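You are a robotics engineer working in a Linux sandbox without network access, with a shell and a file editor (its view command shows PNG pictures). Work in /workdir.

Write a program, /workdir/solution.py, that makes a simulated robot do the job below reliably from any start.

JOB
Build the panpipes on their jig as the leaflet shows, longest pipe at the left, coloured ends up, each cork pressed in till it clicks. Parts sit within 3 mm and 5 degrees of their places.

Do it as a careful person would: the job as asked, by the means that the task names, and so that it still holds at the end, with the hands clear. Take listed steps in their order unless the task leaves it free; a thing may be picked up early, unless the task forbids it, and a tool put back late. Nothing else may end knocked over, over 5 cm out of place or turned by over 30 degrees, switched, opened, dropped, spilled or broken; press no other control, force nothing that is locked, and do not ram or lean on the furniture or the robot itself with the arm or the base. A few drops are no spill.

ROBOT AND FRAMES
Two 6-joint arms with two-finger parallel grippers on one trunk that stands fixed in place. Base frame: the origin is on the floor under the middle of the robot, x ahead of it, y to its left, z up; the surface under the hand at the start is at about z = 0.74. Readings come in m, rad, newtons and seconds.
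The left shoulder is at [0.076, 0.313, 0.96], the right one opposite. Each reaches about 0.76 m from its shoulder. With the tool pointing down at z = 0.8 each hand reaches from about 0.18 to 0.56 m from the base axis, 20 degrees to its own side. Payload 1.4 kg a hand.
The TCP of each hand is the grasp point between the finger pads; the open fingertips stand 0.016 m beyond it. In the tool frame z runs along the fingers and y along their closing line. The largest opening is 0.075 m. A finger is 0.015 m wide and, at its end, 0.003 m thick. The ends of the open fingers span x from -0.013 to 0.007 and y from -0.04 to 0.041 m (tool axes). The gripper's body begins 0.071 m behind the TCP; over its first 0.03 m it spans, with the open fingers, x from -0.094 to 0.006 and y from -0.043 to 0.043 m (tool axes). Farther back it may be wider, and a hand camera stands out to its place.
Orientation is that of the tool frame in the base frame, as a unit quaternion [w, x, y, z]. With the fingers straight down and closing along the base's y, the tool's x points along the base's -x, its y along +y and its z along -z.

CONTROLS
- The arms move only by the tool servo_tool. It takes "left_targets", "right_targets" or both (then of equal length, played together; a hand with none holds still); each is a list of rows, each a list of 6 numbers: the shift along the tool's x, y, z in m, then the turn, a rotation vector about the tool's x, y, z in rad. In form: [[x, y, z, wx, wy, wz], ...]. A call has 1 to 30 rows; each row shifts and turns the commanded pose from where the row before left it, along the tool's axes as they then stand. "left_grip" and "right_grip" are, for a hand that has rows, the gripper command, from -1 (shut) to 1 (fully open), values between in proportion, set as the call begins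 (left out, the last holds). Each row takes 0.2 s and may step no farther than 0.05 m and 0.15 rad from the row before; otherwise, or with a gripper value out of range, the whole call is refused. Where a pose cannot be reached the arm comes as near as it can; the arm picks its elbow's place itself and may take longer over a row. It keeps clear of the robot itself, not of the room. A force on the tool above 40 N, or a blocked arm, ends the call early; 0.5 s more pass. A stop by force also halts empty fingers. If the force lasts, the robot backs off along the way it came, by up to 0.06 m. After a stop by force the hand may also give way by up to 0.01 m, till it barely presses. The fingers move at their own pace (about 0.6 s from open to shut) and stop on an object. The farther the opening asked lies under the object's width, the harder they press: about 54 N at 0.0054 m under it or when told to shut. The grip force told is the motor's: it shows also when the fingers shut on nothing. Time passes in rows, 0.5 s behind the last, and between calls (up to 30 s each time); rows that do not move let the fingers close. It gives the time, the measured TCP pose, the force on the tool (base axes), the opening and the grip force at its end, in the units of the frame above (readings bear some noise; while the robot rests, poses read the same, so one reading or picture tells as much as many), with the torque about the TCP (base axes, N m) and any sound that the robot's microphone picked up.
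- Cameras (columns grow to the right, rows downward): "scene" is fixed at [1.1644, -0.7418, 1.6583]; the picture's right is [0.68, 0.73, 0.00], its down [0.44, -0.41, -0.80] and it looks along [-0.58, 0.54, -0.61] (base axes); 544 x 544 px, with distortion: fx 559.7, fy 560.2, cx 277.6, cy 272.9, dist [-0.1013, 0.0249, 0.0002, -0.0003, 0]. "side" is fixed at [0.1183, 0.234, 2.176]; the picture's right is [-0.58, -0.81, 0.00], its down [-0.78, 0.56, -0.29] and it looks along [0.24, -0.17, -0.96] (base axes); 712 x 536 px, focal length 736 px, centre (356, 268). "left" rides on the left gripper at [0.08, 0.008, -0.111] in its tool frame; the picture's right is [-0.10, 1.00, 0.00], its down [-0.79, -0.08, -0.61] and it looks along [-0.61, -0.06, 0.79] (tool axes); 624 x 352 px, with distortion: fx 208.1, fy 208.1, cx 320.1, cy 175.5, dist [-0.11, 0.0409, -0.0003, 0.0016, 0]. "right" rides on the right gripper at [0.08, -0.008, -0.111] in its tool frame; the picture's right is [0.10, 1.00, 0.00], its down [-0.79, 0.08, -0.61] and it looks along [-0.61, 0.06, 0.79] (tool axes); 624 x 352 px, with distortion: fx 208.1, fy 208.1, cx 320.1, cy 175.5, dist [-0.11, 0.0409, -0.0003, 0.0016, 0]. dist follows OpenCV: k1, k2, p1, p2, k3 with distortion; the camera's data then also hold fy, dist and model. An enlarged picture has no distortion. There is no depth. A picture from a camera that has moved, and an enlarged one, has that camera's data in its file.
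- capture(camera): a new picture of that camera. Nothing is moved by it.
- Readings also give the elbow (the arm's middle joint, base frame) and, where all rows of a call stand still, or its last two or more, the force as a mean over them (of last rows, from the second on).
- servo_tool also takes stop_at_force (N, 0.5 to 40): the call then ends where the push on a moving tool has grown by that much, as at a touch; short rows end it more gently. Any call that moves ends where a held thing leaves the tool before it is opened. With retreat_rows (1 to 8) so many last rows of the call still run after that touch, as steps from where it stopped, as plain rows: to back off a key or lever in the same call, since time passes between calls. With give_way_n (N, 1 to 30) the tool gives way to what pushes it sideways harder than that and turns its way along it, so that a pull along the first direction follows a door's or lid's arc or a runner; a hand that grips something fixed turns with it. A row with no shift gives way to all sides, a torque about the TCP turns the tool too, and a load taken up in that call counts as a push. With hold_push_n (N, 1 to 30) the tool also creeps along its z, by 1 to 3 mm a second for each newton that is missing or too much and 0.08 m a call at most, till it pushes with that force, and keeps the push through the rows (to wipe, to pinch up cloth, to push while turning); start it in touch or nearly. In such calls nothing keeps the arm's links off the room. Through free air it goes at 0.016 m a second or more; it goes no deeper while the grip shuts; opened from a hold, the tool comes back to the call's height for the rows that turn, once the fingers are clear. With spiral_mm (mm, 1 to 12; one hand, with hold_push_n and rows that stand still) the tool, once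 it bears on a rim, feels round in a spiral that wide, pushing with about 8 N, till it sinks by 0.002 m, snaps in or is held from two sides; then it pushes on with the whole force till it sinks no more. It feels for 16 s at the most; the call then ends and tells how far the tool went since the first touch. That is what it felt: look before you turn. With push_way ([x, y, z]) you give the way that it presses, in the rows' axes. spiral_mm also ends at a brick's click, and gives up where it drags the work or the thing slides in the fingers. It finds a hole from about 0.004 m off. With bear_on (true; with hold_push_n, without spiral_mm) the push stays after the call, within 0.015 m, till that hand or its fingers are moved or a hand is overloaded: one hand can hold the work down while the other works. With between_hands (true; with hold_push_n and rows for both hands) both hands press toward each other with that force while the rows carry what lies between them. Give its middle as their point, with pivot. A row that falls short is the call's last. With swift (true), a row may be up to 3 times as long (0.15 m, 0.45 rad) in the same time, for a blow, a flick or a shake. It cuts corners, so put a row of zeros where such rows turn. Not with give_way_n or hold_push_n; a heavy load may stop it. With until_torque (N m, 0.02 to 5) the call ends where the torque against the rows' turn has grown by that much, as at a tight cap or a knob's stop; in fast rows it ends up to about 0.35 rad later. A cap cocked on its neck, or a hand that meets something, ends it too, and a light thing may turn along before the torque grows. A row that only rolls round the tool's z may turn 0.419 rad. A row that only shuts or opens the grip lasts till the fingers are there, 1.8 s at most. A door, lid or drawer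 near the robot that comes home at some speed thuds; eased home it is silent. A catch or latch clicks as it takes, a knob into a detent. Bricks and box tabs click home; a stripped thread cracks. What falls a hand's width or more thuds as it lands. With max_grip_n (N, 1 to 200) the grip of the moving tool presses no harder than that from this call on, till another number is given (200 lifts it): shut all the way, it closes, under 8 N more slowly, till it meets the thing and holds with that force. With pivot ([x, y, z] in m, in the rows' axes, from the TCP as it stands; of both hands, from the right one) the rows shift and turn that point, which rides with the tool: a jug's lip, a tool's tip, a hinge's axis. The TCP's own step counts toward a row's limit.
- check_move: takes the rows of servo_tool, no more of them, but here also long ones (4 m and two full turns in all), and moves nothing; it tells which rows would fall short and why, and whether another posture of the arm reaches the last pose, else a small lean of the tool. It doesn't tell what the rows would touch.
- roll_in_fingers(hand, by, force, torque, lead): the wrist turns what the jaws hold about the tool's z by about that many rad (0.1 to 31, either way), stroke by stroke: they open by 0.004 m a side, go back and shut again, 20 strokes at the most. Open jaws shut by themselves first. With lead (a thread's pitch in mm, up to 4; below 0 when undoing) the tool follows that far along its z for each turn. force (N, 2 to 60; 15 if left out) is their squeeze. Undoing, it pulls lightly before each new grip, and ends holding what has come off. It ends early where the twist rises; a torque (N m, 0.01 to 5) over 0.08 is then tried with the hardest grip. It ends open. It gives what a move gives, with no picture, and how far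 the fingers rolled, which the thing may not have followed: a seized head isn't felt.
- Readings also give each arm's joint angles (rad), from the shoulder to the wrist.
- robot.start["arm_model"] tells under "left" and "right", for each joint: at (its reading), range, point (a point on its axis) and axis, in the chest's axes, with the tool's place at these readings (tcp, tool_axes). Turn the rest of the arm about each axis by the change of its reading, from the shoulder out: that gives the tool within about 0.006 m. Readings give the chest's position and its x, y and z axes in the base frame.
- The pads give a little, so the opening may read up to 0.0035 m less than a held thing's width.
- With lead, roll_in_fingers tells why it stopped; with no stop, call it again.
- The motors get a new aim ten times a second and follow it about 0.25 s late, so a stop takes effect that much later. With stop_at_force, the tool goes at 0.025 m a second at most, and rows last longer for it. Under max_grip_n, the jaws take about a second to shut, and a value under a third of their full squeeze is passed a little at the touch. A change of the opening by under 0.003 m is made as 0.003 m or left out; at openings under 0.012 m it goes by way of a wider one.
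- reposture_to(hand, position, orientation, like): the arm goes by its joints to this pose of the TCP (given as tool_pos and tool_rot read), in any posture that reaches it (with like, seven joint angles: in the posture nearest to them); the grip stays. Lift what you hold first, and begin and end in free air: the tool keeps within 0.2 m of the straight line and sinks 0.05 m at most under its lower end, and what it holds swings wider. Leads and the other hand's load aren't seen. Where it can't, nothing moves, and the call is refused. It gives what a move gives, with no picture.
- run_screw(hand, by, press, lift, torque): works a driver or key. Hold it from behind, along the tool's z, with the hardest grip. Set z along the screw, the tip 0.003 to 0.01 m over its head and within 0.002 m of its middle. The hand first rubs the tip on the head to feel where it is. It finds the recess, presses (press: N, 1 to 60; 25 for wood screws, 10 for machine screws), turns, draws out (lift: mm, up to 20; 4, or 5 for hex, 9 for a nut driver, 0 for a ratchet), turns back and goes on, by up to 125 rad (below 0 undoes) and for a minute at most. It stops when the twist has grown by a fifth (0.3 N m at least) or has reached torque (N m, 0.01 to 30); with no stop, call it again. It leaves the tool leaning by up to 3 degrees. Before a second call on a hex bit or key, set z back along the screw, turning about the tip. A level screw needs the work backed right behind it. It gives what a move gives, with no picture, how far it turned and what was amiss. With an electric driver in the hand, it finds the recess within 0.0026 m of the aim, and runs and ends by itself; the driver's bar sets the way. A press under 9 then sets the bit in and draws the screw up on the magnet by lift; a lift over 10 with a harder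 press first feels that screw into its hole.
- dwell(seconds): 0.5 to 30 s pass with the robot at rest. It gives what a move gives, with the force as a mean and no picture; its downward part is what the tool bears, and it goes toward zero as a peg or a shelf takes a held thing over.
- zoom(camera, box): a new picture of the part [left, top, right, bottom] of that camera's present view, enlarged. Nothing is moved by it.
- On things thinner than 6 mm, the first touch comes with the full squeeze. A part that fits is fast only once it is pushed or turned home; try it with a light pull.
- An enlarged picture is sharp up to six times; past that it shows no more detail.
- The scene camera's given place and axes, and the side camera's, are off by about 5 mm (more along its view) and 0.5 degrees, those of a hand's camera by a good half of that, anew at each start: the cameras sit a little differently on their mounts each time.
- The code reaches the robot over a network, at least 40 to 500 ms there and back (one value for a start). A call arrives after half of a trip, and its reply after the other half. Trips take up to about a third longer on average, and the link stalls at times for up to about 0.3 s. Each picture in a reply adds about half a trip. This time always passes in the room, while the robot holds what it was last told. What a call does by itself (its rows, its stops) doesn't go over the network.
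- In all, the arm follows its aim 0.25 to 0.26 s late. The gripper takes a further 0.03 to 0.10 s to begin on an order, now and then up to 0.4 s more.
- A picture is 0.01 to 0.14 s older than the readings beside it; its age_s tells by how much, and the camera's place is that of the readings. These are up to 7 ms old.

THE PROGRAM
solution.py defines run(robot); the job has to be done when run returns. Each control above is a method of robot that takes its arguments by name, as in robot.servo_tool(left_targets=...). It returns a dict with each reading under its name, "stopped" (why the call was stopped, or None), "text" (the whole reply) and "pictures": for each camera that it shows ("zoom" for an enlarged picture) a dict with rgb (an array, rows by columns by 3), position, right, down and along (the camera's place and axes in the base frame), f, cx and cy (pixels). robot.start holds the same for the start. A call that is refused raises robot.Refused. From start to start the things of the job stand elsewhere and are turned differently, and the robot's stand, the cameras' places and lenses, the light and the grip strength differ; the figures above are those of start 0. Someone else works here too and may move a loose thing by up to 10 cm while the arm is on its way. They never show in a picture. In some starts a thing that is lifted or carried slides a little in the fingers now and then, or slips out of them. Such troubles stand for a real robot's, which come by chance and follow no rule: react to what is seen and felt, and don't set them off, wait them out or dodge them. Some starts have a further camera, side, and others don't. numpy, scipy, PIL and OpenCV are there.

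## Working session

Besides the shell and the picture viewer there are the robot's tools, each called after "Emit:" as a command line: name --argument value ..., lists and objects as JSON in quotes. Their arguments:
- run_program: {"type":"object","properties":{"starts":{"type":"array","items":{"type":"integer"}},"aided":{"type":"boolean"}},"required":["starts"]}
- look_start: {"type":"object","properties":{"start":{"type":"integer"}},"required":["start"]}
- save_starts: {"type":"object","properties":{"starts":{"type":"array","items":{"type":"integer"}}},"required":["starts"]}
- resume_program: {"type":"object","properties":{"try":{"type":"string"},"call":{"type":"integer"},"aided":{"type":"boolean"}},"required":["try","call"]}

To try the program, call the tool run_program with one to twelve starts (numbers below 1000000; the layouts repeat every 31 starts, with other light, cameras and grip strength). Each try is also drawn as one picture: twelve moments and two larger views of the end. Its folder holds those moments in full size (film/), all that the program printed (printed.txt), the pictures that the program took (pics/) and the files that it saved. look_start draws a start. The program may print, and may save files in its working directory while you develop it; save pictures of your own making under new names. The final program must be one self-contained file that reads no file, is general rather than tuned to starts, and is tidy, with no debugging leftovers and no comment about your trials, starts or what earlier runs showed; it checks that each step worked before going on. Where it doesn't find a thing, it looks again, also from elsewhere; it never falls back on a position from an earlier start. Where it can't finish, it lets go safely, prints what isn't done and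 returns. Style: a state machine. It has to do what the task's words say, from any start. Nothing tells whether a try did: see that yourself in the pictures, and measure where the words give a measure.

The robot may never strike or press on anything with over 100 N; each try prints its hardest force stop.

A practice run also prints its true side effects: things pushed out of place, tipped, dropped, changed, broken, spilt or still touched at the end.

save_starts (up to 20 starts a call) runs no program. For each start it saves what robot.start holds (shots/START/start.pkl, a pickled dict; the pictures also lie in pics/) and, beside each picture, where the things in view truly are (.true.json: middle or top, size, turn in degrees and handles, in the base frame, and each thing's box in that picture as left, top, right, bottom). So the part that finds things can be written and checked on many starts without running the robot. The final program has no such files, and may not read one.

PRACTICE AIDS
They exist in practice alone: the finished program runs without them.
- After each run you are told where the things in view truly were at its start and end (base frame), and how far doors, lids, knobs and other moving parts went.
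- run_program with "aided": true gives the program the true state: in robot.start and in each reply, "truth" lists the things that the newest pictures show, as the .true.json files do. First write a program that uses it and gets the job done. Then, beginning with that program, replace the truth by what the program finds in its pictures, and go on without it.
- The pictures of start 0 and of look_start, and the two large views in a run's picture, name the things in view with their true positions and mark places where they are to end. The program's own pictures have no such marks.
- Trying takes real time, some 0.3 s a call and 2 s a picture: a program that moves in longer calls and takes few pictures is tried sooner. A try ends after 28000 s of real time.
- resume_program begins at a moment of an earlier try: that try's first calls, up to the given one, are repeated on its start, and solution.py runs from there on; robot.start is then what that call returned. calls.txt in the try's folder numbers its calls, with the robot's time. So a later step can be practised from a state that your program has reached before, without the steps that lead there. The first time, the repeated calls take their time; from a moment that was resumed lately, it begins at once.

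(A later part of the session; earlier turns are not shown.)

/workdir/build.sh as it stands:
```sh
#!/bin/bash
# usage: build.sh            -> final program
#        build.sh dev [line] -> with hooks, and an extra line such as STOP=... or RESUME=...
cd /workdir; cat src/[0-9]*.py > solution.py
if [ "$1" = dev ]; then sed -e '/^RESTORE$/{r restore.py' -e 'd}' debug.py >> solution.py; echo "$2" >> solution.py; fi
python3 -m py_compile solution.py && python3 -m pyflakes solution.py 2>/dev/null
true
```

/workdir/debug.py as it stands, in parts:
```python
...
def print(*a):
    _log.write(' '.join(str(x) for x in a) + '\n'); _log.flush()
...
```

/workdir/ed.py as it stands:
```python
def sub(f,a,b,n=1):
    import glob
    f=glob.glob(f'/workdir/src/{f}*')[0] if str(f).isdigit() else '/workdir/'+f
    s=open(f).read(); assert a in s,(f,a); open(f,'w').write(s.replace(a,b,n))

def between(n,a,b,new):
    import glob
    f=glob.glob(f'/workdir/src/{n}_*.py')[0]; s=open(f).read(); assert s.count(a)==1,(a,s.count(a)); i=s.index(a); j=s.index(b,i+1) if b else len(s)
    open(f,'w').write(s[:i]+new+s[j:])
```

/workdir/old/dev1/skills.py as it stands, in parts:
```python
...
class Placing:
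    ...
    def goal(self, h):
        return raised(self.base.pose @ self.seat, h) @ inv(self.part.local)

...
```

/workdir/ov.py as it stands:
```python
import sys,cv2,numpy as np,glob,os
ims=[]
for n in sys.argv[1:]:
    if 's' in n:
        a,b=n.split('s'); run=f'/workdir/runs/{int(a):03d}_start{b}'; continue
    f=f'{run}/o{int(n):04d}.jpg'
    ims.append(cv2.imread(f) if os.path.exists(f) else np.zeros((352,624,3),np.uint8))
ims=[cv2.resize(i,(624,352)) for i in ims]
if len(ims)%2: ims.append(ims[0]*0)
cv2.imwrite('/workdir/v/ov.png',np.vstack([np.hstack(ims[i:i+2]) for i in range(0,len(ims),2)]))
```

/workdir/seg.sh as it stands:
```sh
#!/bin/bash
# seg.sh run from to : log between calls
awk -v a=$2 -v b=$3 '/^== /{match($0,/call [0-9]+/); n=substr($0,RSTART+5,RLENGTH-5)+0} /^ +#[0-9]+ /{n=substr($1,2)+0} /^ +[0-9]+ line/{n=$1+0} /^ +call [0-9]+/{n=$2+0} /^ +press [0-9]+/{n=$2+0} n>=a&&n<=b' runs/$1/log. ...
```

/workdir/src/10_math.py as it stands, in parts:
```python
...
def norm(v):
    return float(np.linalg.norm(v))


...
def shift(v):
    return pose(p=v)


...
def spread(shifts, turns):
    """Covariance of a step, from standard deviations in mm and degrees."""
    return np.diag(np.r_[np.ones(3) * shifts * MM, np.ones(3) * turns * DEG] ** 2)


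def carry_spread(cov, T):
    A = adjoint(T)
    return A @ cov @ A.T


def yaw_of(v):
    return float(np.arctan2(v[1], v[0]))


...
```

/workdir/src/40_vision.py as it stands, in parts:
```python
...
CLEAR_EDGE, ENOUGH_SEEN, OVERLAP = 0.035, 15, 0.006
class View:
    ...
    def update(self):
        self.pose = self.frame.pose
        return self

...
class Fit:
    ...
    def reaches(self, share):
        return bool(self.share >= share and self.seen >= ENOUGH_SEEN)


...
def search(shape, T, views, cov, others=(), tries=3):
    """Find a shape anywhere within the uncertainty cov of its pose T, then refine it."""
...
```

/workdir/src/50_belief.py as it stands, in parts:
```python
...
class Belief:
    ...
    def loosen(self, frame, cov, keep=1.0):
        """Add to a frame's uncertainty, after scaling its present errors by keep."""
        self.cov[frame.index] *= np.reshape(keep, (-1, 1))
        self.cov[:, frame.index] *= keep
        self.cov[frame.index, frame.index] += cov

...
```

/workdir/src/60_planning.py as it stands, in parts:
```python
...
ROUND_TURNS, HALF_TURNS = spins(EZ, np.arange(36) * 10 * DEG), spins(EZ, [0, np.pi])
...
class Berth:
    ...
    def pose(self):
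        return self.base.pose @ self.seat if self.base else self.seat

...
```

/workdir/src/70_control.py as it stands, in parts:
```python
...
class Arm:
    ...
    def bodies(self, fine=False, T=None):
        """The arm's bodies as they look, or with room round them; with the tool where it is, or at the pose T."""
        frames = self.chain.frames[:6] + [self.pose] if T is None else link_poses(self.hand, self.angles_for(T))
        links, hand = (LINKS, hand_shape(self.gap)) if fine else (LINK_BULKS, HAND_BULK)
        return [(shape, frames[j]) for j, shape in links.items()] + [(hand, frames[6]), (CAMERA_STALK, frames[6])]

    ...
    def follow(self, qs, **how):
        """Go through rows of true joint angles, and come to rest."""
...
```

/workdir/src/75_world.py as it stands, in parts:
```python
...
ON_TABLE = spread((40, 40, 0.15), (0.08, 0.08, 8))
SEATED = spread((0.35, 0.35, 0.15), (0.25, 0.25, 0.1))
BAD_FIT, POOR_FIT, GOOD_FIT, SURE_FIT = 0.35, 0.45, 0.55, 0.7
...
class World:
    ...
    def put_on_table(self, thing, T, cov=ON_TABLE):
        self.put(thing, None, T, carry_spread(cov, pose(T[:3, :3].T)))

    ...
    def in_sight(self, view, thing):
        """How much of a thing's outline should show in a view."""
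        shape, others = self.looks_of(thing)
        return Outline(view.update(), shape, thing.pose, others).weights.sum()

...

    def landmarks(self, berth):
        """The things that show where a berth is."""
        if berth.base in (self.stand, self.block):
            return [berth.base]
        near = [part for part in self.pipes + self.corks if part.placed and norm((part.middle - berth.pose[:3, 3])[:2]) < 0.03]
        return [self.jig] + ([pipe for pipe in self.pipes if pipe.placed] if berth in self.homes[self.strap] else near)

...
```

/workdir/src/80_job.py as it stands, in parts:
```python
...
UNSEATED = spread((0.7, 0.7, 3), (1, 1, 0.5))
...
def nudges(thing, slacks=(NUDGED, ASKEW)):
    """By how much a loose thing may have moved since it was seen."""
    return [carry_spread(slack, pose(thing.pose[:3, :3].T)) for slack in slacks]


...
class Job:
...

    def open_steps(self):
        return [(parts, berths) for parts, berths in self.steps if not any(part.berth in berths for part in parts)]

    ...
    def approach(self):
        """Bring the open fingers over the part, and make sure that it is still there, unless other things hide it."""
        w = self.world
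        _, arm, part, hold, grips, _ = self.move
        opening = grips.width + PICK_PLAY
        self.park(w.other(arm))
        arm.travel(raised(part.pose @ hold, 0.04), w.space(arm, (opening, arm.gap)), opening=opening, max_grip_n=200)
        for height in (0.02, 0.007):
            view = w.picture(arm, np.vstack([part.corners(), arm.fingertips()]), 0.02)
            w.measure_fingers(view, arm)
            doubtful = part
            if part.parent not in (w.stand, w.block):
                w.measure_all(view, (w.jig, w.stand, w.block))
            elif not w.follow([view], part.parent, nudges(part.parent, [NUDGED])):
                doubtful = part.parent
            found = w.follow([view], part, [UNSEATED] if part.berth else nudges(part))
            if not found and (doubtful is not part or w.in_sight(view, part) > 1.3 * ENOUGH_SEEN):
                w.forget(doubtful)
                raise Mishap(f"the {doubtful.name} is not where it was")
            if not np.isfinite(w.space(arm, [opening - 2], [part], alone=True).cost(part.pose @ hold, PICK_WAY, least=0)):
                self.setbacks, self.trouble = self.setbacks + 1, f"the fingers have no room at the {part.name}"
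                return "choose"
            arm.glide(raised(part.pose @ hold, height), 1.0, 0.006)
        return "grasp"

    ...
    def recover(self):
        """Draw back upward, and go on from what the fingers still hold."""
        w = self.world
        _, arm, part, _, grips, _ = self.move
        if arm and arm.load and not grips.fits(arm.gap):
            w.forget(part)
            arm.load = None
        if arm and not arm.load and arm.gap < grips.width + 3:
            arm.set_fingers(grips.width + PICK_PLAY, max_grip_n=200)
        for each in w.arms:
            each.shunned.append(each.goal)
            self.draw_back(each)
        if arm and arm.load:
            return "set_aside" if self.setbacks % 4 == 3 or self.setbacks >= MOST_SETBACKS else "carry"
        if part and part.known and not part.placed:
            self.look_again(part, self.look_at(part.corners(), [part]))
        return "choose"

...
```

View /workdir/v/ov.png

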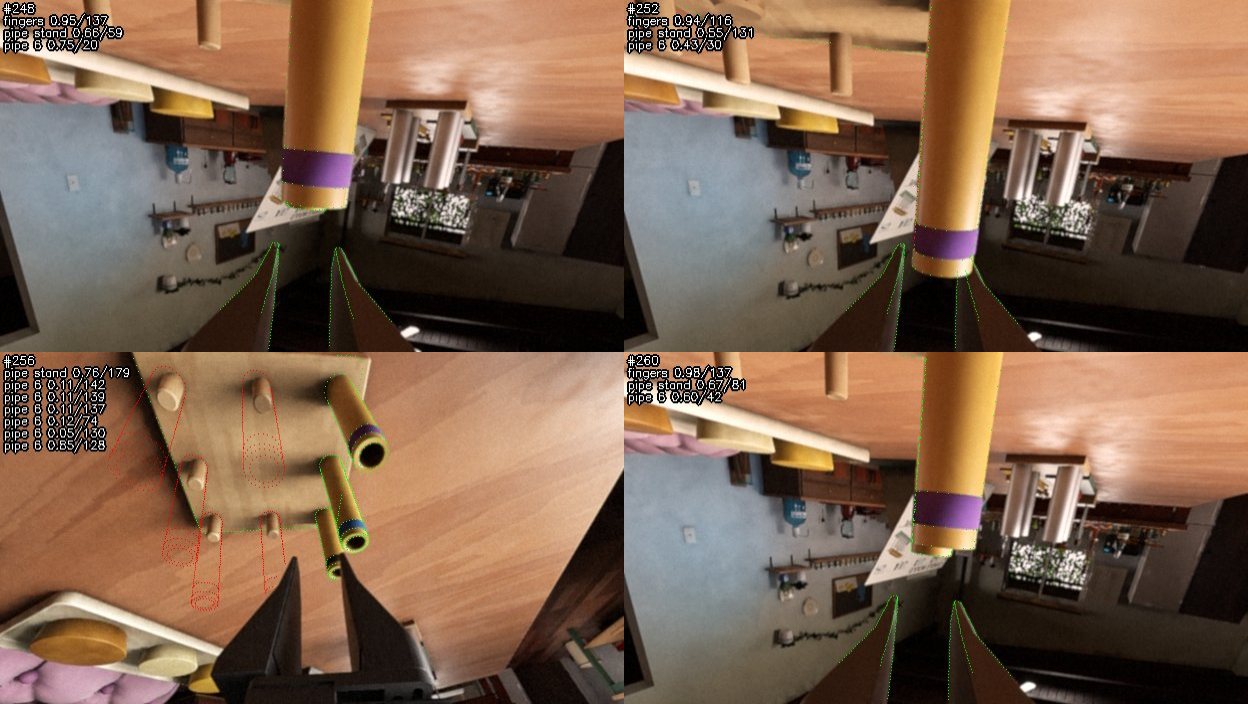

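```bash
cd /workdir; ./seg.sh 031_start70 668 712 150 | grep -v "jig 0\|stand 0\|pipe . 0" | head -70
```

```text
 #671 cork block 0.91/249 [-0.6 -0.4 -2.7 -0.1 0.4 -0.2]
 #671 cork 0.47/85 [0.7 -4.6 -0.1 -0.5 -0.3 0.1]
 follow cork True [-0.0 -2.5 -2.5 -0.7 -0.0 0.0]
 672 line err [ 1.1 0.1 -0.3] turn [ 0.19 0.14 -0.31] F [-0.5 -0.6 1.3] gap 27
 673 line err [ 0.4 0.7 -0.7] turn [0.22 0.23 0.14] F [0. 0.3 0.1] gap 27
 #674 cork block 0.86/152 [-0.1 0.7 -1.3 -0.1 0.0 -0.2]
 #674 cork 0.56/82 [0.7 -0.3 1.5 -0.4 0.9 -0.0]
 follow cork True [0.6 -2.3 0.7 -7.9 0.7 -0.1]
 675 line err [-0.4 -0.4 -0.2] turn [-0.35 0. 0.32] F [-0.4 -1.1 0.8] gap 27
== grasp (call 675, 1254s)
 676 line err [ 0.2 0.5 -0.2] turn [ 0.08 -0.11 0.05] F [-0.4 -0.2 1.5] gap 27
!! MISHAP the fingers did not close on the cork
== recover (call 678, 1257s)
 #683 cork 0.37/88 BAD [-0.0 0.2 -4.7 2.3 0.4 0.1]
 follow cork False [0.0 0.0 0.0 0.0 0.0 0.0]
== choose (call 683, 1264s)
## cork at [537.2 42.3 748.9] cost 7.0 left w25 h-78/t24 -> table [354.9 -40.3 749. ] DETOUR
== approach (call 683, 1266s)
 #686 cork block 0.91/256 [1.7 0.5 0.1 0.1 0.1 -0.2]
 #686 cork 0.81/90 [-0.3 0.7 -0.2 3.1 -0.0 0.0]
 follow cork True [-0.1 0.5 -0.2 2.6 -0.0 -0.0]
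!! MISHAP the fingers have no room at the cork
== choose (call 686, 1274s)
## cork at [537.4 42.8 748.8] cost 6.9 left w25 h-91/t48 -> table [ 389.6 -264.4 749. ] DETOUR
== approach (call 686, 1276s)
 #688 cork block 0.90/270 [0.4 -0.2 -0.8 0.2 0.1 -0.3]
 #688 cork 0.77/99 [-0.3 0.2 0.1 1.0 -0.0 -0.0]
 689 line err [0.8 0.5 0.5] turn [-0.24 -0.25 -0.24] F [-0.6 0.4 0.3] gap 34
 #690 cork block 0.89/194 [0.2 -0.1 0.3 0.0 0.1 -0.2]
 #690 cork 0.73/99 [-0.2 0.0 0.1 0.9 0.1 -0.0]
 691 line err [ 0.3 -1. 0.4] turn [-0.22 0.04 -0.17] F [-0.3 0.2 0.9] gap 34
 692 line err [-0.3 -0.7 -0.9] turn [-0.21 0.03 -0.07] F [ 0.7 -0.1 0.4] gap 34
== grasp (call 692, 1284s)
 693 line err [-0.4 -0.7 0.7] turn [-0.21 0.04 -0.08] F [-1.4 0.2 0.9] gap 34
!! MISHAP the fingers did not close on the cork
== recover (call 695, 1288s)
 #701 cork block 0.23/74 BAD [1.1 0.1 0.2 0.1 -0.3 -0.4]
 ARM JUMP [-3.8 6.6 0.8 -0.4 -1.1 -2.3]
 #701 cork block 1.00/68 [-0.1 0.0 0.9 0.1 0.9 -0.0]
 #701 cork 0.15/86 BAD [-0.4 -0.4 0.1 -0.1 0.2 0.2]
 follow cork False [0.0 0.0 0.0 0.0 0.0 0.0]
== choose (call 701, 1298s)
## cork at [613.7 -77.3 749.1] cost 7.1 right w25 h12/t36 -> table [423.6 -65.8 749. ] DETOUR
== approach (call 701, 1299s)
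 #704 cork block 0.43/101 BAD [-1.4 1.5 -1.9 0.8 0.3 -0.6]
 ARM JUMP [-3.5 7.1 -0.9 -0.9 0.3 -1.5]
 #704 cork block 0.94/104 [0.2 0.1 -0.1 -0.2 -0.1 -0.3]
 #704 cork 0.88/55 [-1.0 4.1 2.6 -1.9 1.2 -0.8]
 follow cork True [0.1 0.5 2.4 -3.3 0.0 -0.0]
 705 line err [-0.4 0.4 0.9] turn [0.44 0.19 0.18] F [-1.6 0.3 0.8] gap 35
 #706 cork block 0.89/97 [0.3 -0.6 -0.7 -0.5 -0.1 -1.0]
 #706 cork 0.88/48 [-0.3 0.9 0.5 0.3 0.5 -0.0]
 707 line err [ 0.2 -0. 0.2] turn [ 0.38 -0.05 -0.09] F [-1. 0. 0.8] gap 35
== grasp (call 707, 1313s)
 708 line err [ 0.2 -0.2 0.4] turn [ 0.4 -0.06 -0.11] F [0.3 0.2 1.5] gap 35
 711 line err [ 0.1 -0.2 -2.4] turn [ 0.07 -0.01 -0.06] F [ 3.9 1.8 -2. ] gap 24
 712 line err [ 0.3 -0.9 -1.6] turn [ 0.11 -0.04 -0.21] F [ 0.1 0. -1.5] gap 24
== carry (call 712, 1321s)
 holding h14/t36 watcher at [ 149.1 383.6 1118.6]
```

```bash
cd /workdir; grep -n "^##\|^!!" runs/031_start70/log.txt | sed -n '11,50p' | cut -c1-150; python3 ov.py 31s70 671 674 683 690 701 704
```

```text
581:## strap band at [605.3 175.2 748. ] cost 4.1 left w3 h-86/t48 -> table [317.7 215.2 748. ] DETOUR
610:## strap band at [317.5 214.8 747.9] cost 1.1 right w27 h85/t50 -> jig [468.3 173.2 810. ] 
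960:## cork at [ 361.2 -105.1  749. ] cost 1.7 left w18 h-92/t40 -> pipe 1 [469.6 245.5 932.3] 
1020:## cork at [356.5 -48.4 749. ] cost 1.9 right w18 h-67/t25 -> pipe 2 [469.2 223.9 914.2] 
1090:## cork at [505.5  -0.2 759.8] cost 2.2 left w18 h-22/t15 -> pipe 3 [469.  201.8 898.2] 
1155:## cork at [564.8 -30.5 759.7] cost 2.1 right w18 h-2/t45 -> pipe 4 [468.2 181.1 877.2] 
1229:## cork at [ 358.  -166.8  749. ] cost 2.4 left w18 h-5/t40 -> pipe 5 [467.8 159.3 865.1] 
1302:## cork at [ 511.4 -187.3  749. ] cost 2.1 right w18 h33/t40 -> pipe 6 [467.5 138.  850.1] 
1315:!! MISHAP the fingers did not close on the cork
1320:## cork at [537.2  42.3 748.9] cost 7.0 left w25 h-78/t24 -> table [354.9 -40.3 749. ] DETOUR
1326:!! MISHAP the fingers have no room at the cork
1328:## cork at [537.4  42.8 748.8] cost 6.9 left w25 h-91/t48 -> table [ 389.6 -264.4  749. ] DETOUR
1341:!! MISHAP the fingers did not close on the cork
1350:## cork at [613.7 -77.3 749.1] cost 7.1 right w25 h12/t36 -> table [423.6 -65.8 749. ] DETOUR
1375:## cork at [424.  -66.3 749. ] cost 1.7 right w18 h149/t35 -> pipe 6 [467.1 137.9 850.2] 
1436:!! MISHAP the cork is not seen over its place
1503:## cork at [535.2  38.2 749. ] cost 12.0 left w25 h-72/t41 -> table [314.  -28.1 749. ] DETOUR
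1519:!! MISHAP the left arm was stopped: stopped in row 1 (left hand): the held thing left the tool; the commanded pose is now the measured one
1529:## cork at [528.5  38.1 748.2] cost 9.2 left w25 h78/t21 -> table [354.4 199.5 749. ] DETOUR
1561:## cork at [354.9 194.3 749. ] cost 1.8 right w18 h87/t40 -> pipe 7 [466.4 117.8 841.2] 
1651:## cork at [ 518.9 -182.9  749. ] cost 4.0 right w18 h31/t30 -> table [ 339.2 -124.5  749. ] DETOUR
1674:## cork at [ 341.7 -125.8  749. ] cost 1.7 right w18 h-33/t35 -> pipe 8 [465.8  96.1 833.2] 
1714:!! MISHAP the cork is not seen over its place
```

View /workdir/v/ov.png

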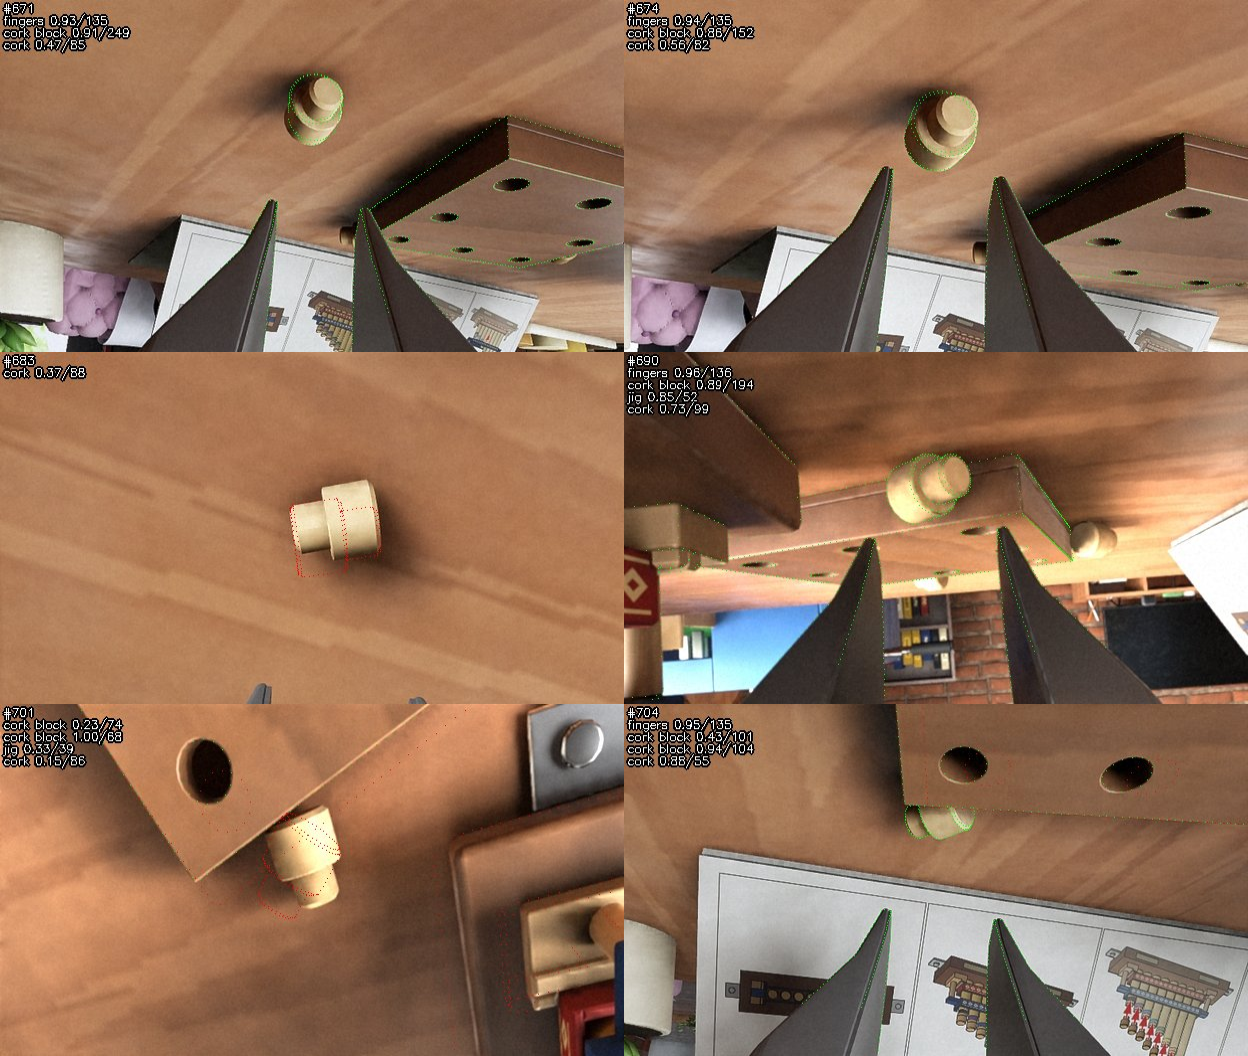

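```bash
cd /workdir; for d in runs/030_* runs/031_*; do echo -n "$(basename $d):$(grep -c 'ARM JUMP' $d/log.txt) "; done; echo; python3 - <<'E'
import glob,re,numpy as np
out=[]
for d in sorted(glob.glob('runs/03[01]_*')):
    state=None; lying=False; cur=[]
    for l in open(d+'/log.txt'):
        if l.startswith('=='): state=l.split()[1]
        if l.startswith('## cork'): lying=float(re.search(r'\[(.*?)\]',l).group(1).split()[2])<755
        elif l.startswith('##'): lying=False
        m=re.match(r'\s+#(\d+) cork (\d\.\d+)/(\d+)',l)
        if m and state=='approach' and lying: out.append((float(m[2]),int(m[3]),d[-7:],m[1]))
out.sort(); print(len(out)); print(out[:26]); print(np.percentile([o[0] for o in out],[10,25,50,75]))
E
grep -h -B1 -A1 "ARM JUMP" runs/03[01]_*/log.txt | grep -v "^--" | cut -c1-60 | paste - - - | sed 's/  */ /g; s/\[[^]]*\] sd[^\t]*//g' | head -40
```

```text
030_start34:0 030_start36:1 030_start38:0 030_start44:1 030_start48:0 030_start51:3 030_start53:2 030_start60:1 031_start63:0 031_start64:1 031_start66:0 031_start68:0 031_start70:4 031_start72:0 031_start73:0 031_start74:0 031_start76:1 031_start77:1 031_start78:6 031_start80:1 
383
[(0.01, 83, 'start73', '445'), (0.03, 87, 'start63', '573'), (0.47, 85, 'start70', '671'), (0.48, 60, 'start38', '715'), (0.52, 87, 'start51', '851'), (0.53, 84, 'start51', '782'), (0.53, 84, 'start51', '842'), (0.53, 84, 'start51', '860'), (0.56, 82, 'start70', '674'), (0.58, 85, 'start51', '840'), (0.6, 88, 'start51', '849'), (0.61, 68, 'start36', '819'), (0.61, 85, 'start51', '858'), (0.62, 85, 'start51', '780'), (0.63, 85, 'start60', '759'), (0.64, 79, 'start80', '920'), (0.64, 80, 'start70', '812'), (0.64, 84, 'start60', '761'), (0.64, 87, 'start36', '798'), (0.64, 88, 'start74', '728'), (0.65, 88, 'start51',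 '869'), (0.65, 91, 'start51', '867'), (0.66, 46, 'start38', '719'), (0.66, 83, 'start80', '918'), (0.67, 67, 'start34', '614'), (0.67, 82, 'start53', '947')]
[0.7  0.77 0.82 0.87]
 #449 jig 0.67/130 	 ARM JUMP [0.5 1.5 -5.8 0.4 0.2 -0.0]	 #449 jig 0.90/133 
 #645 cork block 0.25/118 BAD [1.0 -1.9 1.9 -0.2 -0.0 0.0]	 ARM JUMP [-4.6 1.9 1.1 0.2 -0.1 0.2]	 #645 cork block 0.96/97 
 #613 pipe 3 0.37/78 BAD 	 ARM JUMP [-2.3 8.5 4.3 -0.5 0.6 0.0]	 #613 pipe 3 0.95/74 
 #669 cork block 0.27/93 BAD [2.9 -2.0 -0.8 0.2 -0.3 -0.4]	 ARM JUMP [6.5 0.9 -2.0 -0.3 1.0 -0.1]	 #669 cork block 0.99/109 
 #970 jig 0.46/117 BAD 	 ARM JUMP [6.1 5.3 2.2 -1.1 1.7 0.0]	 #970 jig 0.80/112 
 #710 jig 0.60/80 	 ARM JUMP [0.2 1.4 -3.1 0.3 -0.1 -1.2]	 #710 jig 0.87/80 
 #730 pipe 1 0.45/74 BAD 	 ARM JUMP [-2.0 -2.6 3.2 -0.4 0.4 0.8]	 #730 pipe 1 0.81/76 
 #437 jig 0.69/69 	 ARM JUMP [-1.2 0.6 -1.0 -0.4 -0.9 -0.3]	 #437 jig 0.95/63 
 #442 jig 0.57/125 	 ARM JUMP [-0.9 1.0 0.1 0.1 0.1 -1.3]	 #442 jig 0.69/126 
 #701 cork block 0.23/74 BAD [1.1 0.1 0.2 0.1 -0.3 -0.4] s	 ARM JUMP [-3.8 6.6 0.8 -0.4 -1.1 -2.3]	 #701 cork block 1.00/68 
 #704 cork block 0.43/101 BAD [-1.4 1.5 -1.9 0.8 0.3 -0.6]	 ARM JUMP [-3.5 7.1 -0.9 -0.9 0.3 -1.5]	 #704 cork block 0.94/104 
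 #783 cork block 0.25/114 BAD [0.6 0.3 -0.0 0.5 -0.2 -0.2]	 ARM JUMP [4.1 4.6 -2.3 -1.2 0.4 -2.5]	 #783 cork block 0.91/111 
 #785 cork block 0.37/84 BAD [1.8 5.3 -0.0 0.5 -0.2 -1.1] 	 ARM JUMP [-5.8 7.4 -0.0 0.9 0.0 -1.9]	 #785 cork block 0.97/62 
 #446 jig 0.67/64 	 ARM JUMP [-0.2 -0.1 -4.7 0.2 0.2 0.1]	 #446 jig 0.95/62 
 #28 jig 0.46/490 BAD 	 ARM JUMP [0.7 -10.6 6.0 0.5 -0.2 -1.6]	 #28 jig 0.93/491 
 #35 jig 0.55/459 	 ARM JUMP [10.6 14.4 -1.9 0.2 0.8 0.5]	 #35 jig 0.90/520 
 #231 jig 0.45/186 BAD 	 ARM JUMP [8.5 10.6 -1.0 -1.1 0.5 1.2]	 #231 jig 0.89/121 
 #269 jig 0.40/205 BAD 	 ARM JUMP [6.7 7.7 -4.2 -0.6 0.5 1.0]	 #269 jig 0.91/197 
 #305 jig 0.48/196 BAD 	 ARM JUMP [7.2 4.5 -4.1 -0.5 0.4 0.9]	 #305 jig 0.94/185 
 #341 jig 0.41/184 BAD 	 ARM JUMP [6.5 4.0 -2.3 -0.6 0.9 1.1]	 #341 jig 0.93/170 
 #360 jig 0.40/160 BAD 	 ARM JUMP [-7.4 4.1 1.8 -0.2 -1.7 0.7]	 #360 jig 0.87/110 
 #768 cork block 0.45/127 BAD [-3.0 -1.3 2.5 -0.5 0.3 -0.0	 ARM JUMP [1.2 7.1 2.5 0.0 -0.3 0.1]	 #768 cork block 0.99/118 
```

```bash
cd /workdir; ./seg.sh 031_start70 735 747 150 | grep -v "jig 0\|stand 0\|pipe . 0" | tail -22; ./seg.sh 031_start70 882 890 150 | grep -v "jig 0\|stand 0\|pipe . 0" | tail -16;  python3 ov.py 31s70 745 746 888 889
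```

```text
 gate 9: part vs seat [-2.6 -2.4 27.6] turn [-0.07 0.58 -0.69]
 holding h88/t53 watcher at [181.7 95.3 943.6]
== insert (call 737, 1367s)
 738 line h=15.0 err [-0.3 0.3 1.1] turn [-0.06 0.59 -0.09] F [-4. -2.1 0.1] gap 17
 #739 cork 0.91/15 BAD [0.0 -0.2 0.2 0.1 -0.1 -0.0]
 #740 cork 0.60/57 [-0.1 0.1 0.1 0.0 -0.1 0.0]
 #739 cork 0.76/42 [-0.0 -0.0 -0.1 0.2 -0.0 0.0]
 #740 cork 0.50/45 [0.8 0.1 0.1 0.2 -0.4 -0.0]
 gate 9: part vs seat [-0.1 -0.4 16. ] turn [-0.35 0.45 -0.19]
 741 line h=11.5 err [-0.8 -0.7 -1.2] turn [-0.2 0.42 -0.2 ] F [ 2.5 0.1 -0.3] gap 17
 742 line h=11.5 err [-0.3 -0.4 -0.7] turn [-0.05 0.28 -0.3 ] F [-1.3 -1.4 0.2] gap 17
 743 line h=8.0 err [-0.5 0.6 1.5] turn [0.17 0.21 0.16] F [-2.6 -2.4 -0.9] gap 17
 744 line h=5.0 err [0.1 0.9 0.9] turn [0.1 0.22 0.2 ] F [-1.5 -0.7 0.8] gap 17
 #745 cork 0.62/11 BAD [-0.0 0.1 -0.1 0.1 0.0 0.0]
 #745 pipe 5 1.00/7 BAD [-0.0 -0.0 -0.2 -0.0 -0.0 0.0]
 #746 cork 0.62/57 [-0.0 0.1 0.1 -0.0 -0.1 0.0]
 #745 cork 0.78/31 [0.0 -0.0 -0.1 0.1 -0.1 0.0]
 #746 cork 0.34/25 BAD [0.1 0.0 0.0 -0.0 0.1 -0.0]
 follow cork False [0.0 -0.0 -0.0 0.0 -0.0 0.0]
!! MISHAP the cork is not seen over its place
== recover (call 746, 1381s)
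== carry (call 747, 1385s)
 #883 cork 0.79/53 [-0.1 -0.0 0.1 -0.1 0.5 -0.0]
 #884 cork 0.47/41 [1.4 0.1 0.3 0.1 0.6 0.1]
 gate 9: part vs seat [-4.3 0.3 27.7] turn [ 0.38 0.47 -0.22]
 holding h98/t54 watcher at [226. 64.5 948.6]
== insert (call 884, 1620s)
 885 line h=15.0 err [-1.1 0.3 1.9] turn [ 0.29 0.45 -0.04] F [-0.5 -0.3 0.5] gap 17
 886 line h=15.0 err [-0.4 0.6 1. ] turn [ 0.18 -0.01 0.23] F [1. 0. 0.2] gap 17
 887 line h=15.0 err [-0.5 0.8 0.3] turn [0.25 0.01 0.28] F [-3.8 -0.3 0.8] gap 17
 #888 cork 0.73/7 BAD [-0.0 -0.0 0.1 -0.1 -0.1 0.0]
 #889 cork 0.54/49 BAD [-0.1 -0.0 0.3 0.0 -0.2 -0.0]
 #888 cork 0.75/51 [-0.0 0.1 -0.0 -0.1 -0.0 -0.0]
 #889 cork 0.30/39 BAD [0.5 -0.0 0.0 0.0 0.2 -0.0]
 follow cork False [-0.0 0.1 -0.0 -0.0 -0.0 -0.0]
!! MISHAP the cork is not seen over its place
== recover (call 889, 1627s)
== carry (call 890, 1630s)
```

View /workdir/v/ov.png

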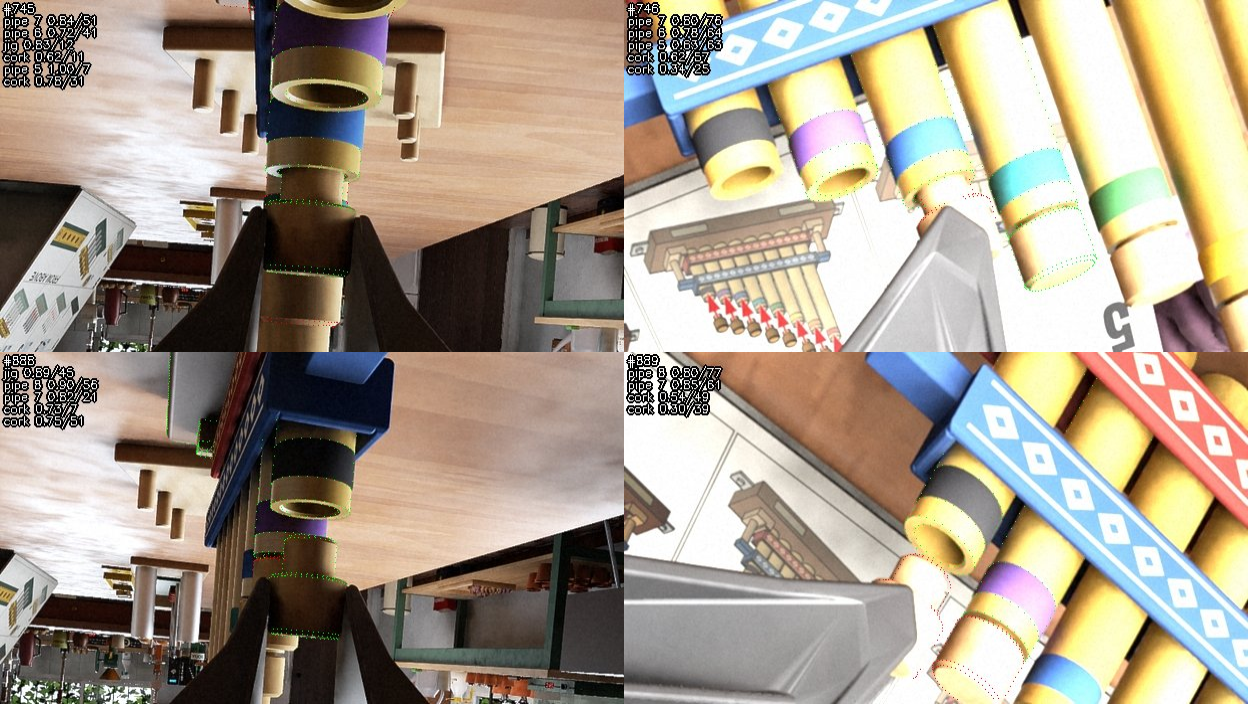

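```bash
cd /workdir; ./seg.sh 031_start78 0 40 130 | grep -v " line \|find cork\|  at \[" | head -60
```

```text
== survey (call 0, 0s)
 #5 find jig 0.88/543 
 at [450.4 22. 770.7] yaw -1 1.3s
 #6 jig 0.85/545 [-12.1 -14.8 -29.0 -1.9 3.3 0.8]
 #7 find pipe stand 0.92/530 
 at [387.4 263.2 763.3] yaw 4 3.5s
 #7 find plain band 0.71/490 
 at [334.9 12.4 748. ] yaw 138 3.5s
 #7 find strap band 0.67/443 
 at [601.3 21.7 748. ] yaw 18 2.4s
 at [ 542.2 -221.1 749. ] yaw 13 5.4s
 #8 plain band 0.73/243 [2.5 1.6 0.0 0.3 -0.1 -0.3]
 #8 strap band 0.72/490 [-0.8 -0.3 -1.4 0.0 0.4 -0.1]
 #9 find leaflet 1.00/71 
 at [787.9 -19.2 893. ] yaw 0 2.3s
 #10 leaflet 0.99/91 [-0.5 1.3 -0.3 -0.1 0.0 0.2]
== choose (call 10, 36s)
== count_corks (call 10, 36s)
 #11 cork block 0.81/367 [0.8 -0.7 -1.1 0.0 0.2 0.2]
 #11 cork 0.96/72 [0.7 0.1 0.3 0.0 -0.0 -0.1]
 #11 cork 0.97/72 [0.1 0.1 0.1 0.1 -0.3 -0.0]
 #11 cork 0.98/71 [-0.2 0.1 -0.2 0.1 -0.3 0.0]
 at [ 501.9 -333.2 749. ] yaw 178 1.4s
 at [ 600.6 -297.3 749. ] yaw -111 1.2s
 at [ 404.9 -271.6 749. ] yaw -85 1.0s
 at [ 621.7 -197.8 749. ] yaw -29 0.6s
 #14 cork block 0.80/372 [12.1 1.4 16.5 -0.3 -1.6 0.1]
 #14 jig 0.91/109 [2.2 -1.1 2.6 0.4 0.4 -0.3]
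 #14 cork block 0.87/297 [0.3 0.3 -0.2 -0.1 0.0 0.0]
 #14 cork 0.94/93 [0.2 -0.0 0.0 1.7 0.9 0.0]
 #14 cork 0.96/73 [-0.0 0.6 0.1 -0.1 -0.1 -0.0]
 #14 cork 0.97/72 [-0.1 0.6 0.0 -0.0 -0.3 0.0]
 #14 cork 0.96/59 [-0.2 0.7 -0.1 -0.3 -0.2 0.1]
 #14 cork 0.96/58 [0.4 -0.4 0.7 0.9 0.2 0.1]
 #14 cork 0.75/54 [-0.1 -0.7 -1.5 -0.7 -0.0 0.0]
 #14 cork 0.85/12 BAD [0.1 0.4 0.1 -0.6 -0.1 -0.0]
 #16 jig 0.93/256 [0.8 -2.0 -0.2 -0.1 0.2 0.1]
 #16 cork block 0.91/309 [0.2 0.2 -0.6 0.0 0.2 0.0]
 #16 cork block 0.91/309 [0.1 -0.0 -0.2 -0.0 0.1 0.0]
 #16 cork 0.94/92 [0.2 -0.1 0.2 1.0 0.8 0.0]
 #16 cork 0.94/74 [-0.1 0.3 0.0 0.1 -0.1 0.0]
 #16 cork 0.95/71 [-0.1 0.0 -0.2 -0.3 -0.3 0.0]
 #16 cork 0.91/70 [-0.0 0.3 0.0 0.1 -0.3 0.0]
 #16 cork 0.93/70 [0.2 -0.2 0.3 0.5 0.1 0.0]
 #16 cork 0.83/58 [-0.0 -0.3 -0.5 -0.2 -0.3 0.0]
== choose (call 16, 56s)
## plain band at [342.2 9.5 748. ] cost 0.2 right w27 h48/t15 -> jig [468.5 23.5 778. ] 
== approach (call 16, 56s)
 #18 jig 0.94/362 [5.2 0.1 -0.2 -0.0 0.5 0.1]
 #18 pipe stand 0.80/3 BAD [-1.8 -0.1 -0.0 0.0 0.0 0.1]
 #18 plain band 0.74/310 [1.3 -1.2 -0.2 0.1 0.0 0.1]
 follow plain band True [1.3 -0.6 -0.0 0.0 -0.0 0.3]
 #22 jig 0.94/339 [0.9 -0.4 0.1 0.1 0.2 0.0]
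 #22 pipe stand 0.84/5 BAD [-1.4 -0.1 -0.2 -0.0 0.0 0.1]
 #22 plain band 0.73/303 [0.3 -0.3 -0.3 -0.0 0.1 -0.0]
== grasp (call 24, 68s)
 #31 plain band 0.91/292 [-0.3 0.3 -0.5 0.1 -0.2 -0.2]
== carry (call 31, 77s)
 #34 jig 0.93/387 [-1.9 -0.7 2.2 0.1 0.5 -0.2]
 #35 jig 0.55/459 [-12.6 9.3 -5.3 -0.3 0.8 0.2]
```

```bash
cd /workdir; ./seg.sh 031_start70 10 17 110 | grep -v "jig 0\|stand 0\|block" | head -44; grep -A1 "find cork" runs/031_start70/log.txt | grep -v "^--" | paste - - | sed 's/sd\[[^]]*\]//; s/  */ /g' | head -14
```

```text
 #10 leaflet 0.99/85 [-1.2 1.2 1.2 -0.0 -0.2 0.1]
== choose (call 10, 47s)
== search (call 10, 47s)
 #8 find cork block 0.88/383 	 at [523.9 -32.2 749. ] yaw 19 7.2s
 #22 find cork 0.89/57 	 at [536.7 49.7 749. ] yaw -138 0.3s
 #22 find cork 0.75/89 	 at [ 517.9 -181.6 749. ] yaw -146 0.2s
 #22 find cork 0.78/68 	 at [617.7 -67.7 749. ] yaw 150 0.2s
 #25 find cork 0.93/91 	 at [ 360.9 -102.2 749. ] yaw 89 0.8s
 #25 find cork 0.88/87 	 at [ 361. -162.7 749. ] yaw 176 0.6s
 #25 find cork 0.85/77 	 at [356.1 -45. 749. ] yaw -67 0.3s
 #769 find cork 0.94/87 	 at [535.2 38.2 749. ] yaw -87 0.3s
 #847 find cork 0.87/99 	 at [ 518.9 -182.9 749. ] yaw 31 0.3s
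```

```bash
cd /workdir; python3 - <<'E'
from ed import *
sub(75,'''    def landmarks(self, berth):''','''    def turn_round(self, view, part):
        """If a part on the table fits the view clearly better end for end, believe that, and tell so."""
        poses = shift(part.middle) @ HALF_TURNS @ shift(-part.middle) @ part.pose
        same, turned = (search(part.shape, T, [view.update()], level_spread(TURNED, T), self.bodies(part)) for T in poses)
        better = turned.reaches(max(SURE_FIT, same.share + 0.1))
        if better:
            self.put_on_table(part, turned.pose, TURNED / 4)
        return better

    def landmarks(self, berth):''')
sub(75,'''SEATED = spread(''','''TURNED = spread((4, 4, 1), (0.3, 0.3, 8))
SEATED = spread(''')
sub(75,'carry_spread(cov, pose(T[:3, :3].T)))','level_spread(cov, T))')
sub(10,'''def yaw_of(v):''','''def level_spread(cov, T):
    """The covariance of the pose T, from one that is given in the base's axes."""
    return carry_spread(cov, pose(T[:3, :3].T))


def yaw_of(v):''')
sub(80,'[carry_spread(slack, pose(thing.pose[:3, :3].T)) for slack in slacks]','[level_spread(slack, thing.pose) for slack in slacks]')
sub(80,'''            found = w.follow([view], part, [UNSEATED] if part.berth else nudges(part))
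            if not found and (doubtful is not part or w.in_sight(view, part) > 1.3 * ENOUGH_SEEN):''','''            if not part.parent and w.turn_round(view, part):
                return self.think_again(f"the {part.name} lies the other way round")
            found = w.follow([view], part, [UNSEATED] if part.berth else nudges(part))
            if not found and (doubtful is not part or w.in_sight(view, part) > (2.5 if part.berth else 1.3) * ENOUGH_SEEN):''')
sub(80,'''                self.setbacks, self.trouble = self.setbacks + 1, f"the fingers have no room at the {part.name}"
                return "choose"
''','''                return self.think_again(f"the fingers have no room at the {part.name}")
''')
sub(80,'''    def open_steps(self):''','''    def think_again(self, trouble):
        """Count a setback that needs no recovery."""
        self.setbacks, self.trouble = self.setbacks + 1, trouble
        return "choose"

    def open_steps(self):''')
sub(80,'''        if arm and arm.load:
            return "set_aside" if''','''        for thing in (w.stand, w.block):
            if arm and thing.known and norm(thing.middle - arm.goal[:3, 3]) < 0.2:
                w.belief.loosen(thing, nudges(thing)[0])
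        if arm and arm.load:
            return "set_aside" if''')
E
ls runs/031_start70/ck06*; grep -n "^==" runs/030_start51/log.txt | awk '$4+0>770 && $4+0<875' | head -30; grep "^!!\|^## cork" runs/030_start51/log.txt | tail -14 | cut -c1-120; python3 ov.py 30s51 780 782 840 851
```

```text
runs/031_start70/ck0600.pkl
runs/031_start70/ck0613.pkl
runs/031_start70/ck0617.pkl
runs/031_start70/ck0634.pkl
runs/031_start70/ck0648.pkl
runs/031_start70/ck0653.pkl
runs/031_start70/ck0667.pkl
runs/031_start70/ck0678.pkl
runs/031_start70/ck0683.pkl
runs/031_start70/ck0686.pkl
runs/031_start70/ck0695.pkl
1655:== release (call 772, 1362s)
1668:== choose (call 777, 1367s)
1670:== approach (call 777, 1368s)
1680:== recover (call 782, 1377s)
1681:== choose (call 783, 1378s)
1683:== approach (call 783, 1379s)
1693:== grasp (call 789, 1391s)
1697:== carry (call 794, 1398s)
1699:== insert (call 796, 1406s)
1702:== release (call 798, 1409s)
1706:== choose (call 802, 1414s)
1708:== approach (call 802, 1414s)
1718:== grasp (call 807, 1420s)
1723:== carry (call 813, 1427s)
1739:== insert (call 818, 1446s)
1771:== release (call 827, 1460s)
1785:== choose (call 832, 1464s)
1786:== search (call 832, 1464s)
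1792:== choose (call 836, 1474s)
1794:== approach (call 836, 1475s)
1804:== recover (call 842, 1486s)
1805:== choose (call 843, 1488s)
1806:== search (call 843, 1488s)
1811:== choose (call 847, 1498s)
1813:== approach (call 847, 1498s)
1823:== recover (call 851, 1506s)
1824:== choose (call 852, 1507s)
1825:== search (call 852, 1507s)
1831:== choose (call 855, 1513s)
1833:== approach (call 855, 1514s)
## cork at [ 531.8 -101.7  747.2] cost 4.6 right w18 h122/t15 -> table [327.1  15.  749. ] DETOUR
## cork at [328.2  13.9 749. ] cost 0.5 right w18 h67/t45 -> pipe 6 [451.4 -15.9 850.3] 
## cork at [402.5 -80.9 749. ] cost 5.2 left w25 h-7/t48 -> table [352.7 149.5 749. ] DETOUR
!! MISHAP the cork is not where it was
## cork at [ 465.  -124.4  747.2] cost 6.9 right w25 h-89/t8 -> table [309.6  39.3 749. ] DETOUR
## cork at [308.1  41.1 749. ] cost 0.5 right w18 h69/t45 -> pipe 7 [450.  -37.2 841.3] 
## cork at [401.8 -81.  749. ] cost 5.1 left w25 h-8/t48 -> table [343.6 -17.4 749. ] DETOUR
!! MISHAP the cork is not where it was
## cork at [401.8 -80.9 749. ] cost 5.0 right w25 h-7/t48 -> table [380.9  52.8 749. ] DETOUR
!! MISHAP the cork is not where it was
## cork at [402.  -80.6 749. ] cost 6.0 left w25 h-7/t48 -> table [475.1 194.2 749. ] DETOUR
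!! MISHAP the cork is not where it was
## cork at [402.  -80.5 749. ] cost 6.2 right w25 h6/t36 -> table [336.1 170.7 749. ] DETOUR
## cork at [335.9 170.1 749. ] cost 0.5 right w18 h85/t45 -> pipe 8 [448.8 -57.9 833.1] 
```

View /workdir/v/ov.png

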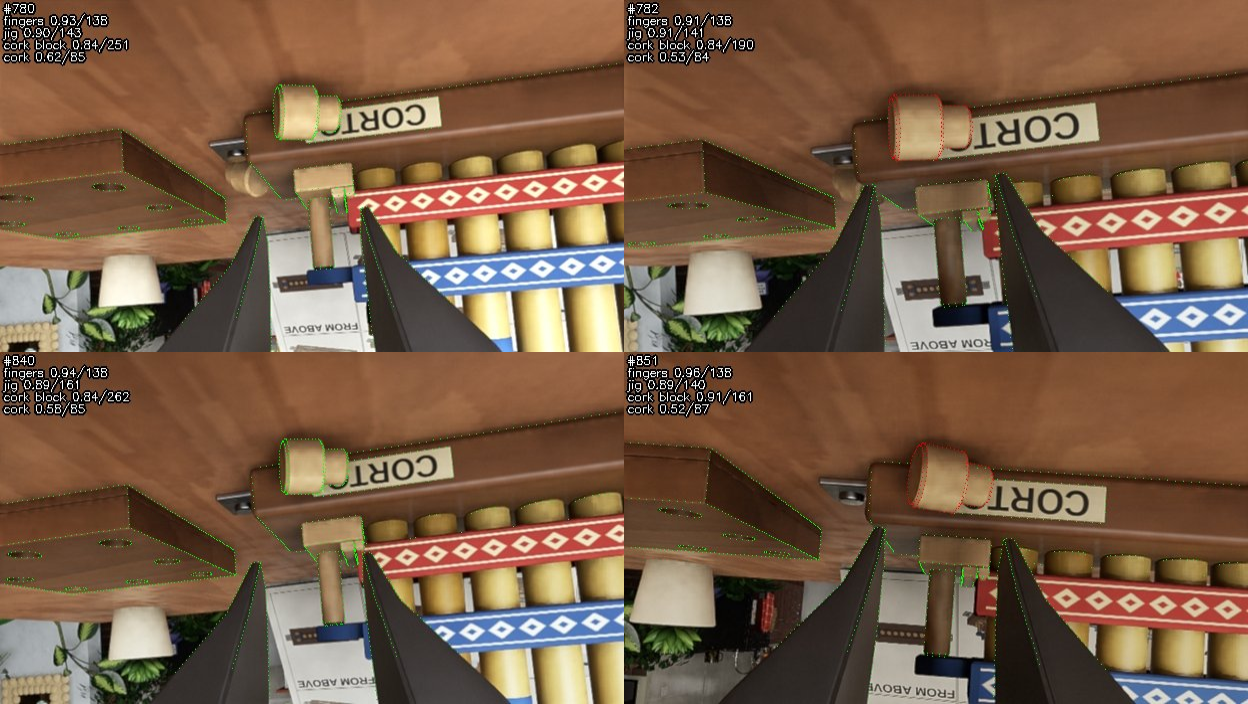

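```bash
cd /workdir; ./build.sh dev 'RESUME="/workdir/runs/031_start70/ck0667.pkl"; STOP=lambda job: len(job.open_steps()) == 0'; tail -1 solution.py
```

```text
RESUME="/workdir/runs/031_start70/ck0667.pkl"; STOP=lambda job: len(job.open_steps()) == 0
```

Emit:
resume_program --try "031_start70" --call 667

```text
start 70: the program ran to its end; ended at 1333 s after 150 calls; force stops 0; side effects: none; picture: runs/033_start70/film.png
truly, at the start (base frame, m): plain band middle [0.675, 0.405, 0.748], turned -100.0 degrees; strap band middle [0.597, 0.186, 0.748], turned 95.0 degrees; cane pipe middle [0.494, 0.45, 0.838], turned -77.0 degrees; cane pipe middle [0.505, 0.399, 0.829], turned -77.0 degrees; cane pipe middle [0.482, 0.5, 0.821], turned -77.0 degrees; cane pipe middle [0.432, 0.489, 0.81], turned -77.0 degrees; cane pipe middle [0.455, 0.387, 0.804], turned -77.0 degrees; cane pipe middle [0.393, 0.427, 0.797], turned -77.0 degrees; cane pipe middle [0.404, 0.376, 0.792], turned -77.0 degrees; cane pipe middle [0.381, 0.477, 0.788], turned -77.0 degrees; tuning cork middle [0.354, -0.041, 0.749], turned 114.0 degrees; tuning cork middle [0.359, -0.097, 0.749], turned -91.0 degrees; tuning cork middle [0.36, -0.157, 0.749], turned -4.0 degrees; tuning cork middle [0.502, 0.011, 0.76], turned -71.0 degrees; tuning cork middle [0.512, -0.179, 0.749], turned -162.0 degrees; tuning cork middle [0.533, 0.053, 0.749], turned 134.0 degrees
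truly, at the end (base frame, m): plain band middle [0.46, 0.18, 0.778], turned 90.0 degrees; strap band middle [0.461, 0.18, 0.81], turned 90.0 degrees; cane pipe middle [0.46, 0.253, 0.846], turned -150.0 degrees; cane pipe middle [0.46, 0.232, 0.837], turned -161.0 degrees; cane pipe middle [0.46, 0.211, 0.829], turned -170.0 degrees; cane pipe middle [0.46, 0.191, 0.819], turned 36.0 degrees; cane pipe middle [0.46, 0.169, 0.812], turned 93.0 degrees; cane pipe middle [0.46, 0.149, 0.805], turned 169.0 degrees; cane pipe middle [0.46, 0.128, 0.801], turned 170.0 degrees; cane pipe middle [0.46, 0.106, 0.796], turned 159.0 degrees; tuning cork middle [0.46, 0.233, 0.917], turned -90.0 degrees; tuning cork middle [0.46, 0.254, 0.935], turned 98.0 degrees; tuning cork middle [0.46, 0.169, 0.868], turned -117.0 degrees; tuning cork middle [0.46, 0.211, 0.901], turned -151.0 degrees; tuning cork middle [0.461, 0.149, 0.853], turned -111.0 degrees; tuning cork middle [0.461, 0.127, 0.844], turned -119.0 degrees
calls 817 real 1315s cpu 33s mem 172/275 open 0 clicked 0 unseen []
671 approach: the cork lies the other way round
708 approach: the fingers have no room at the cork
798 insert: the cork is not seen over its place
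```

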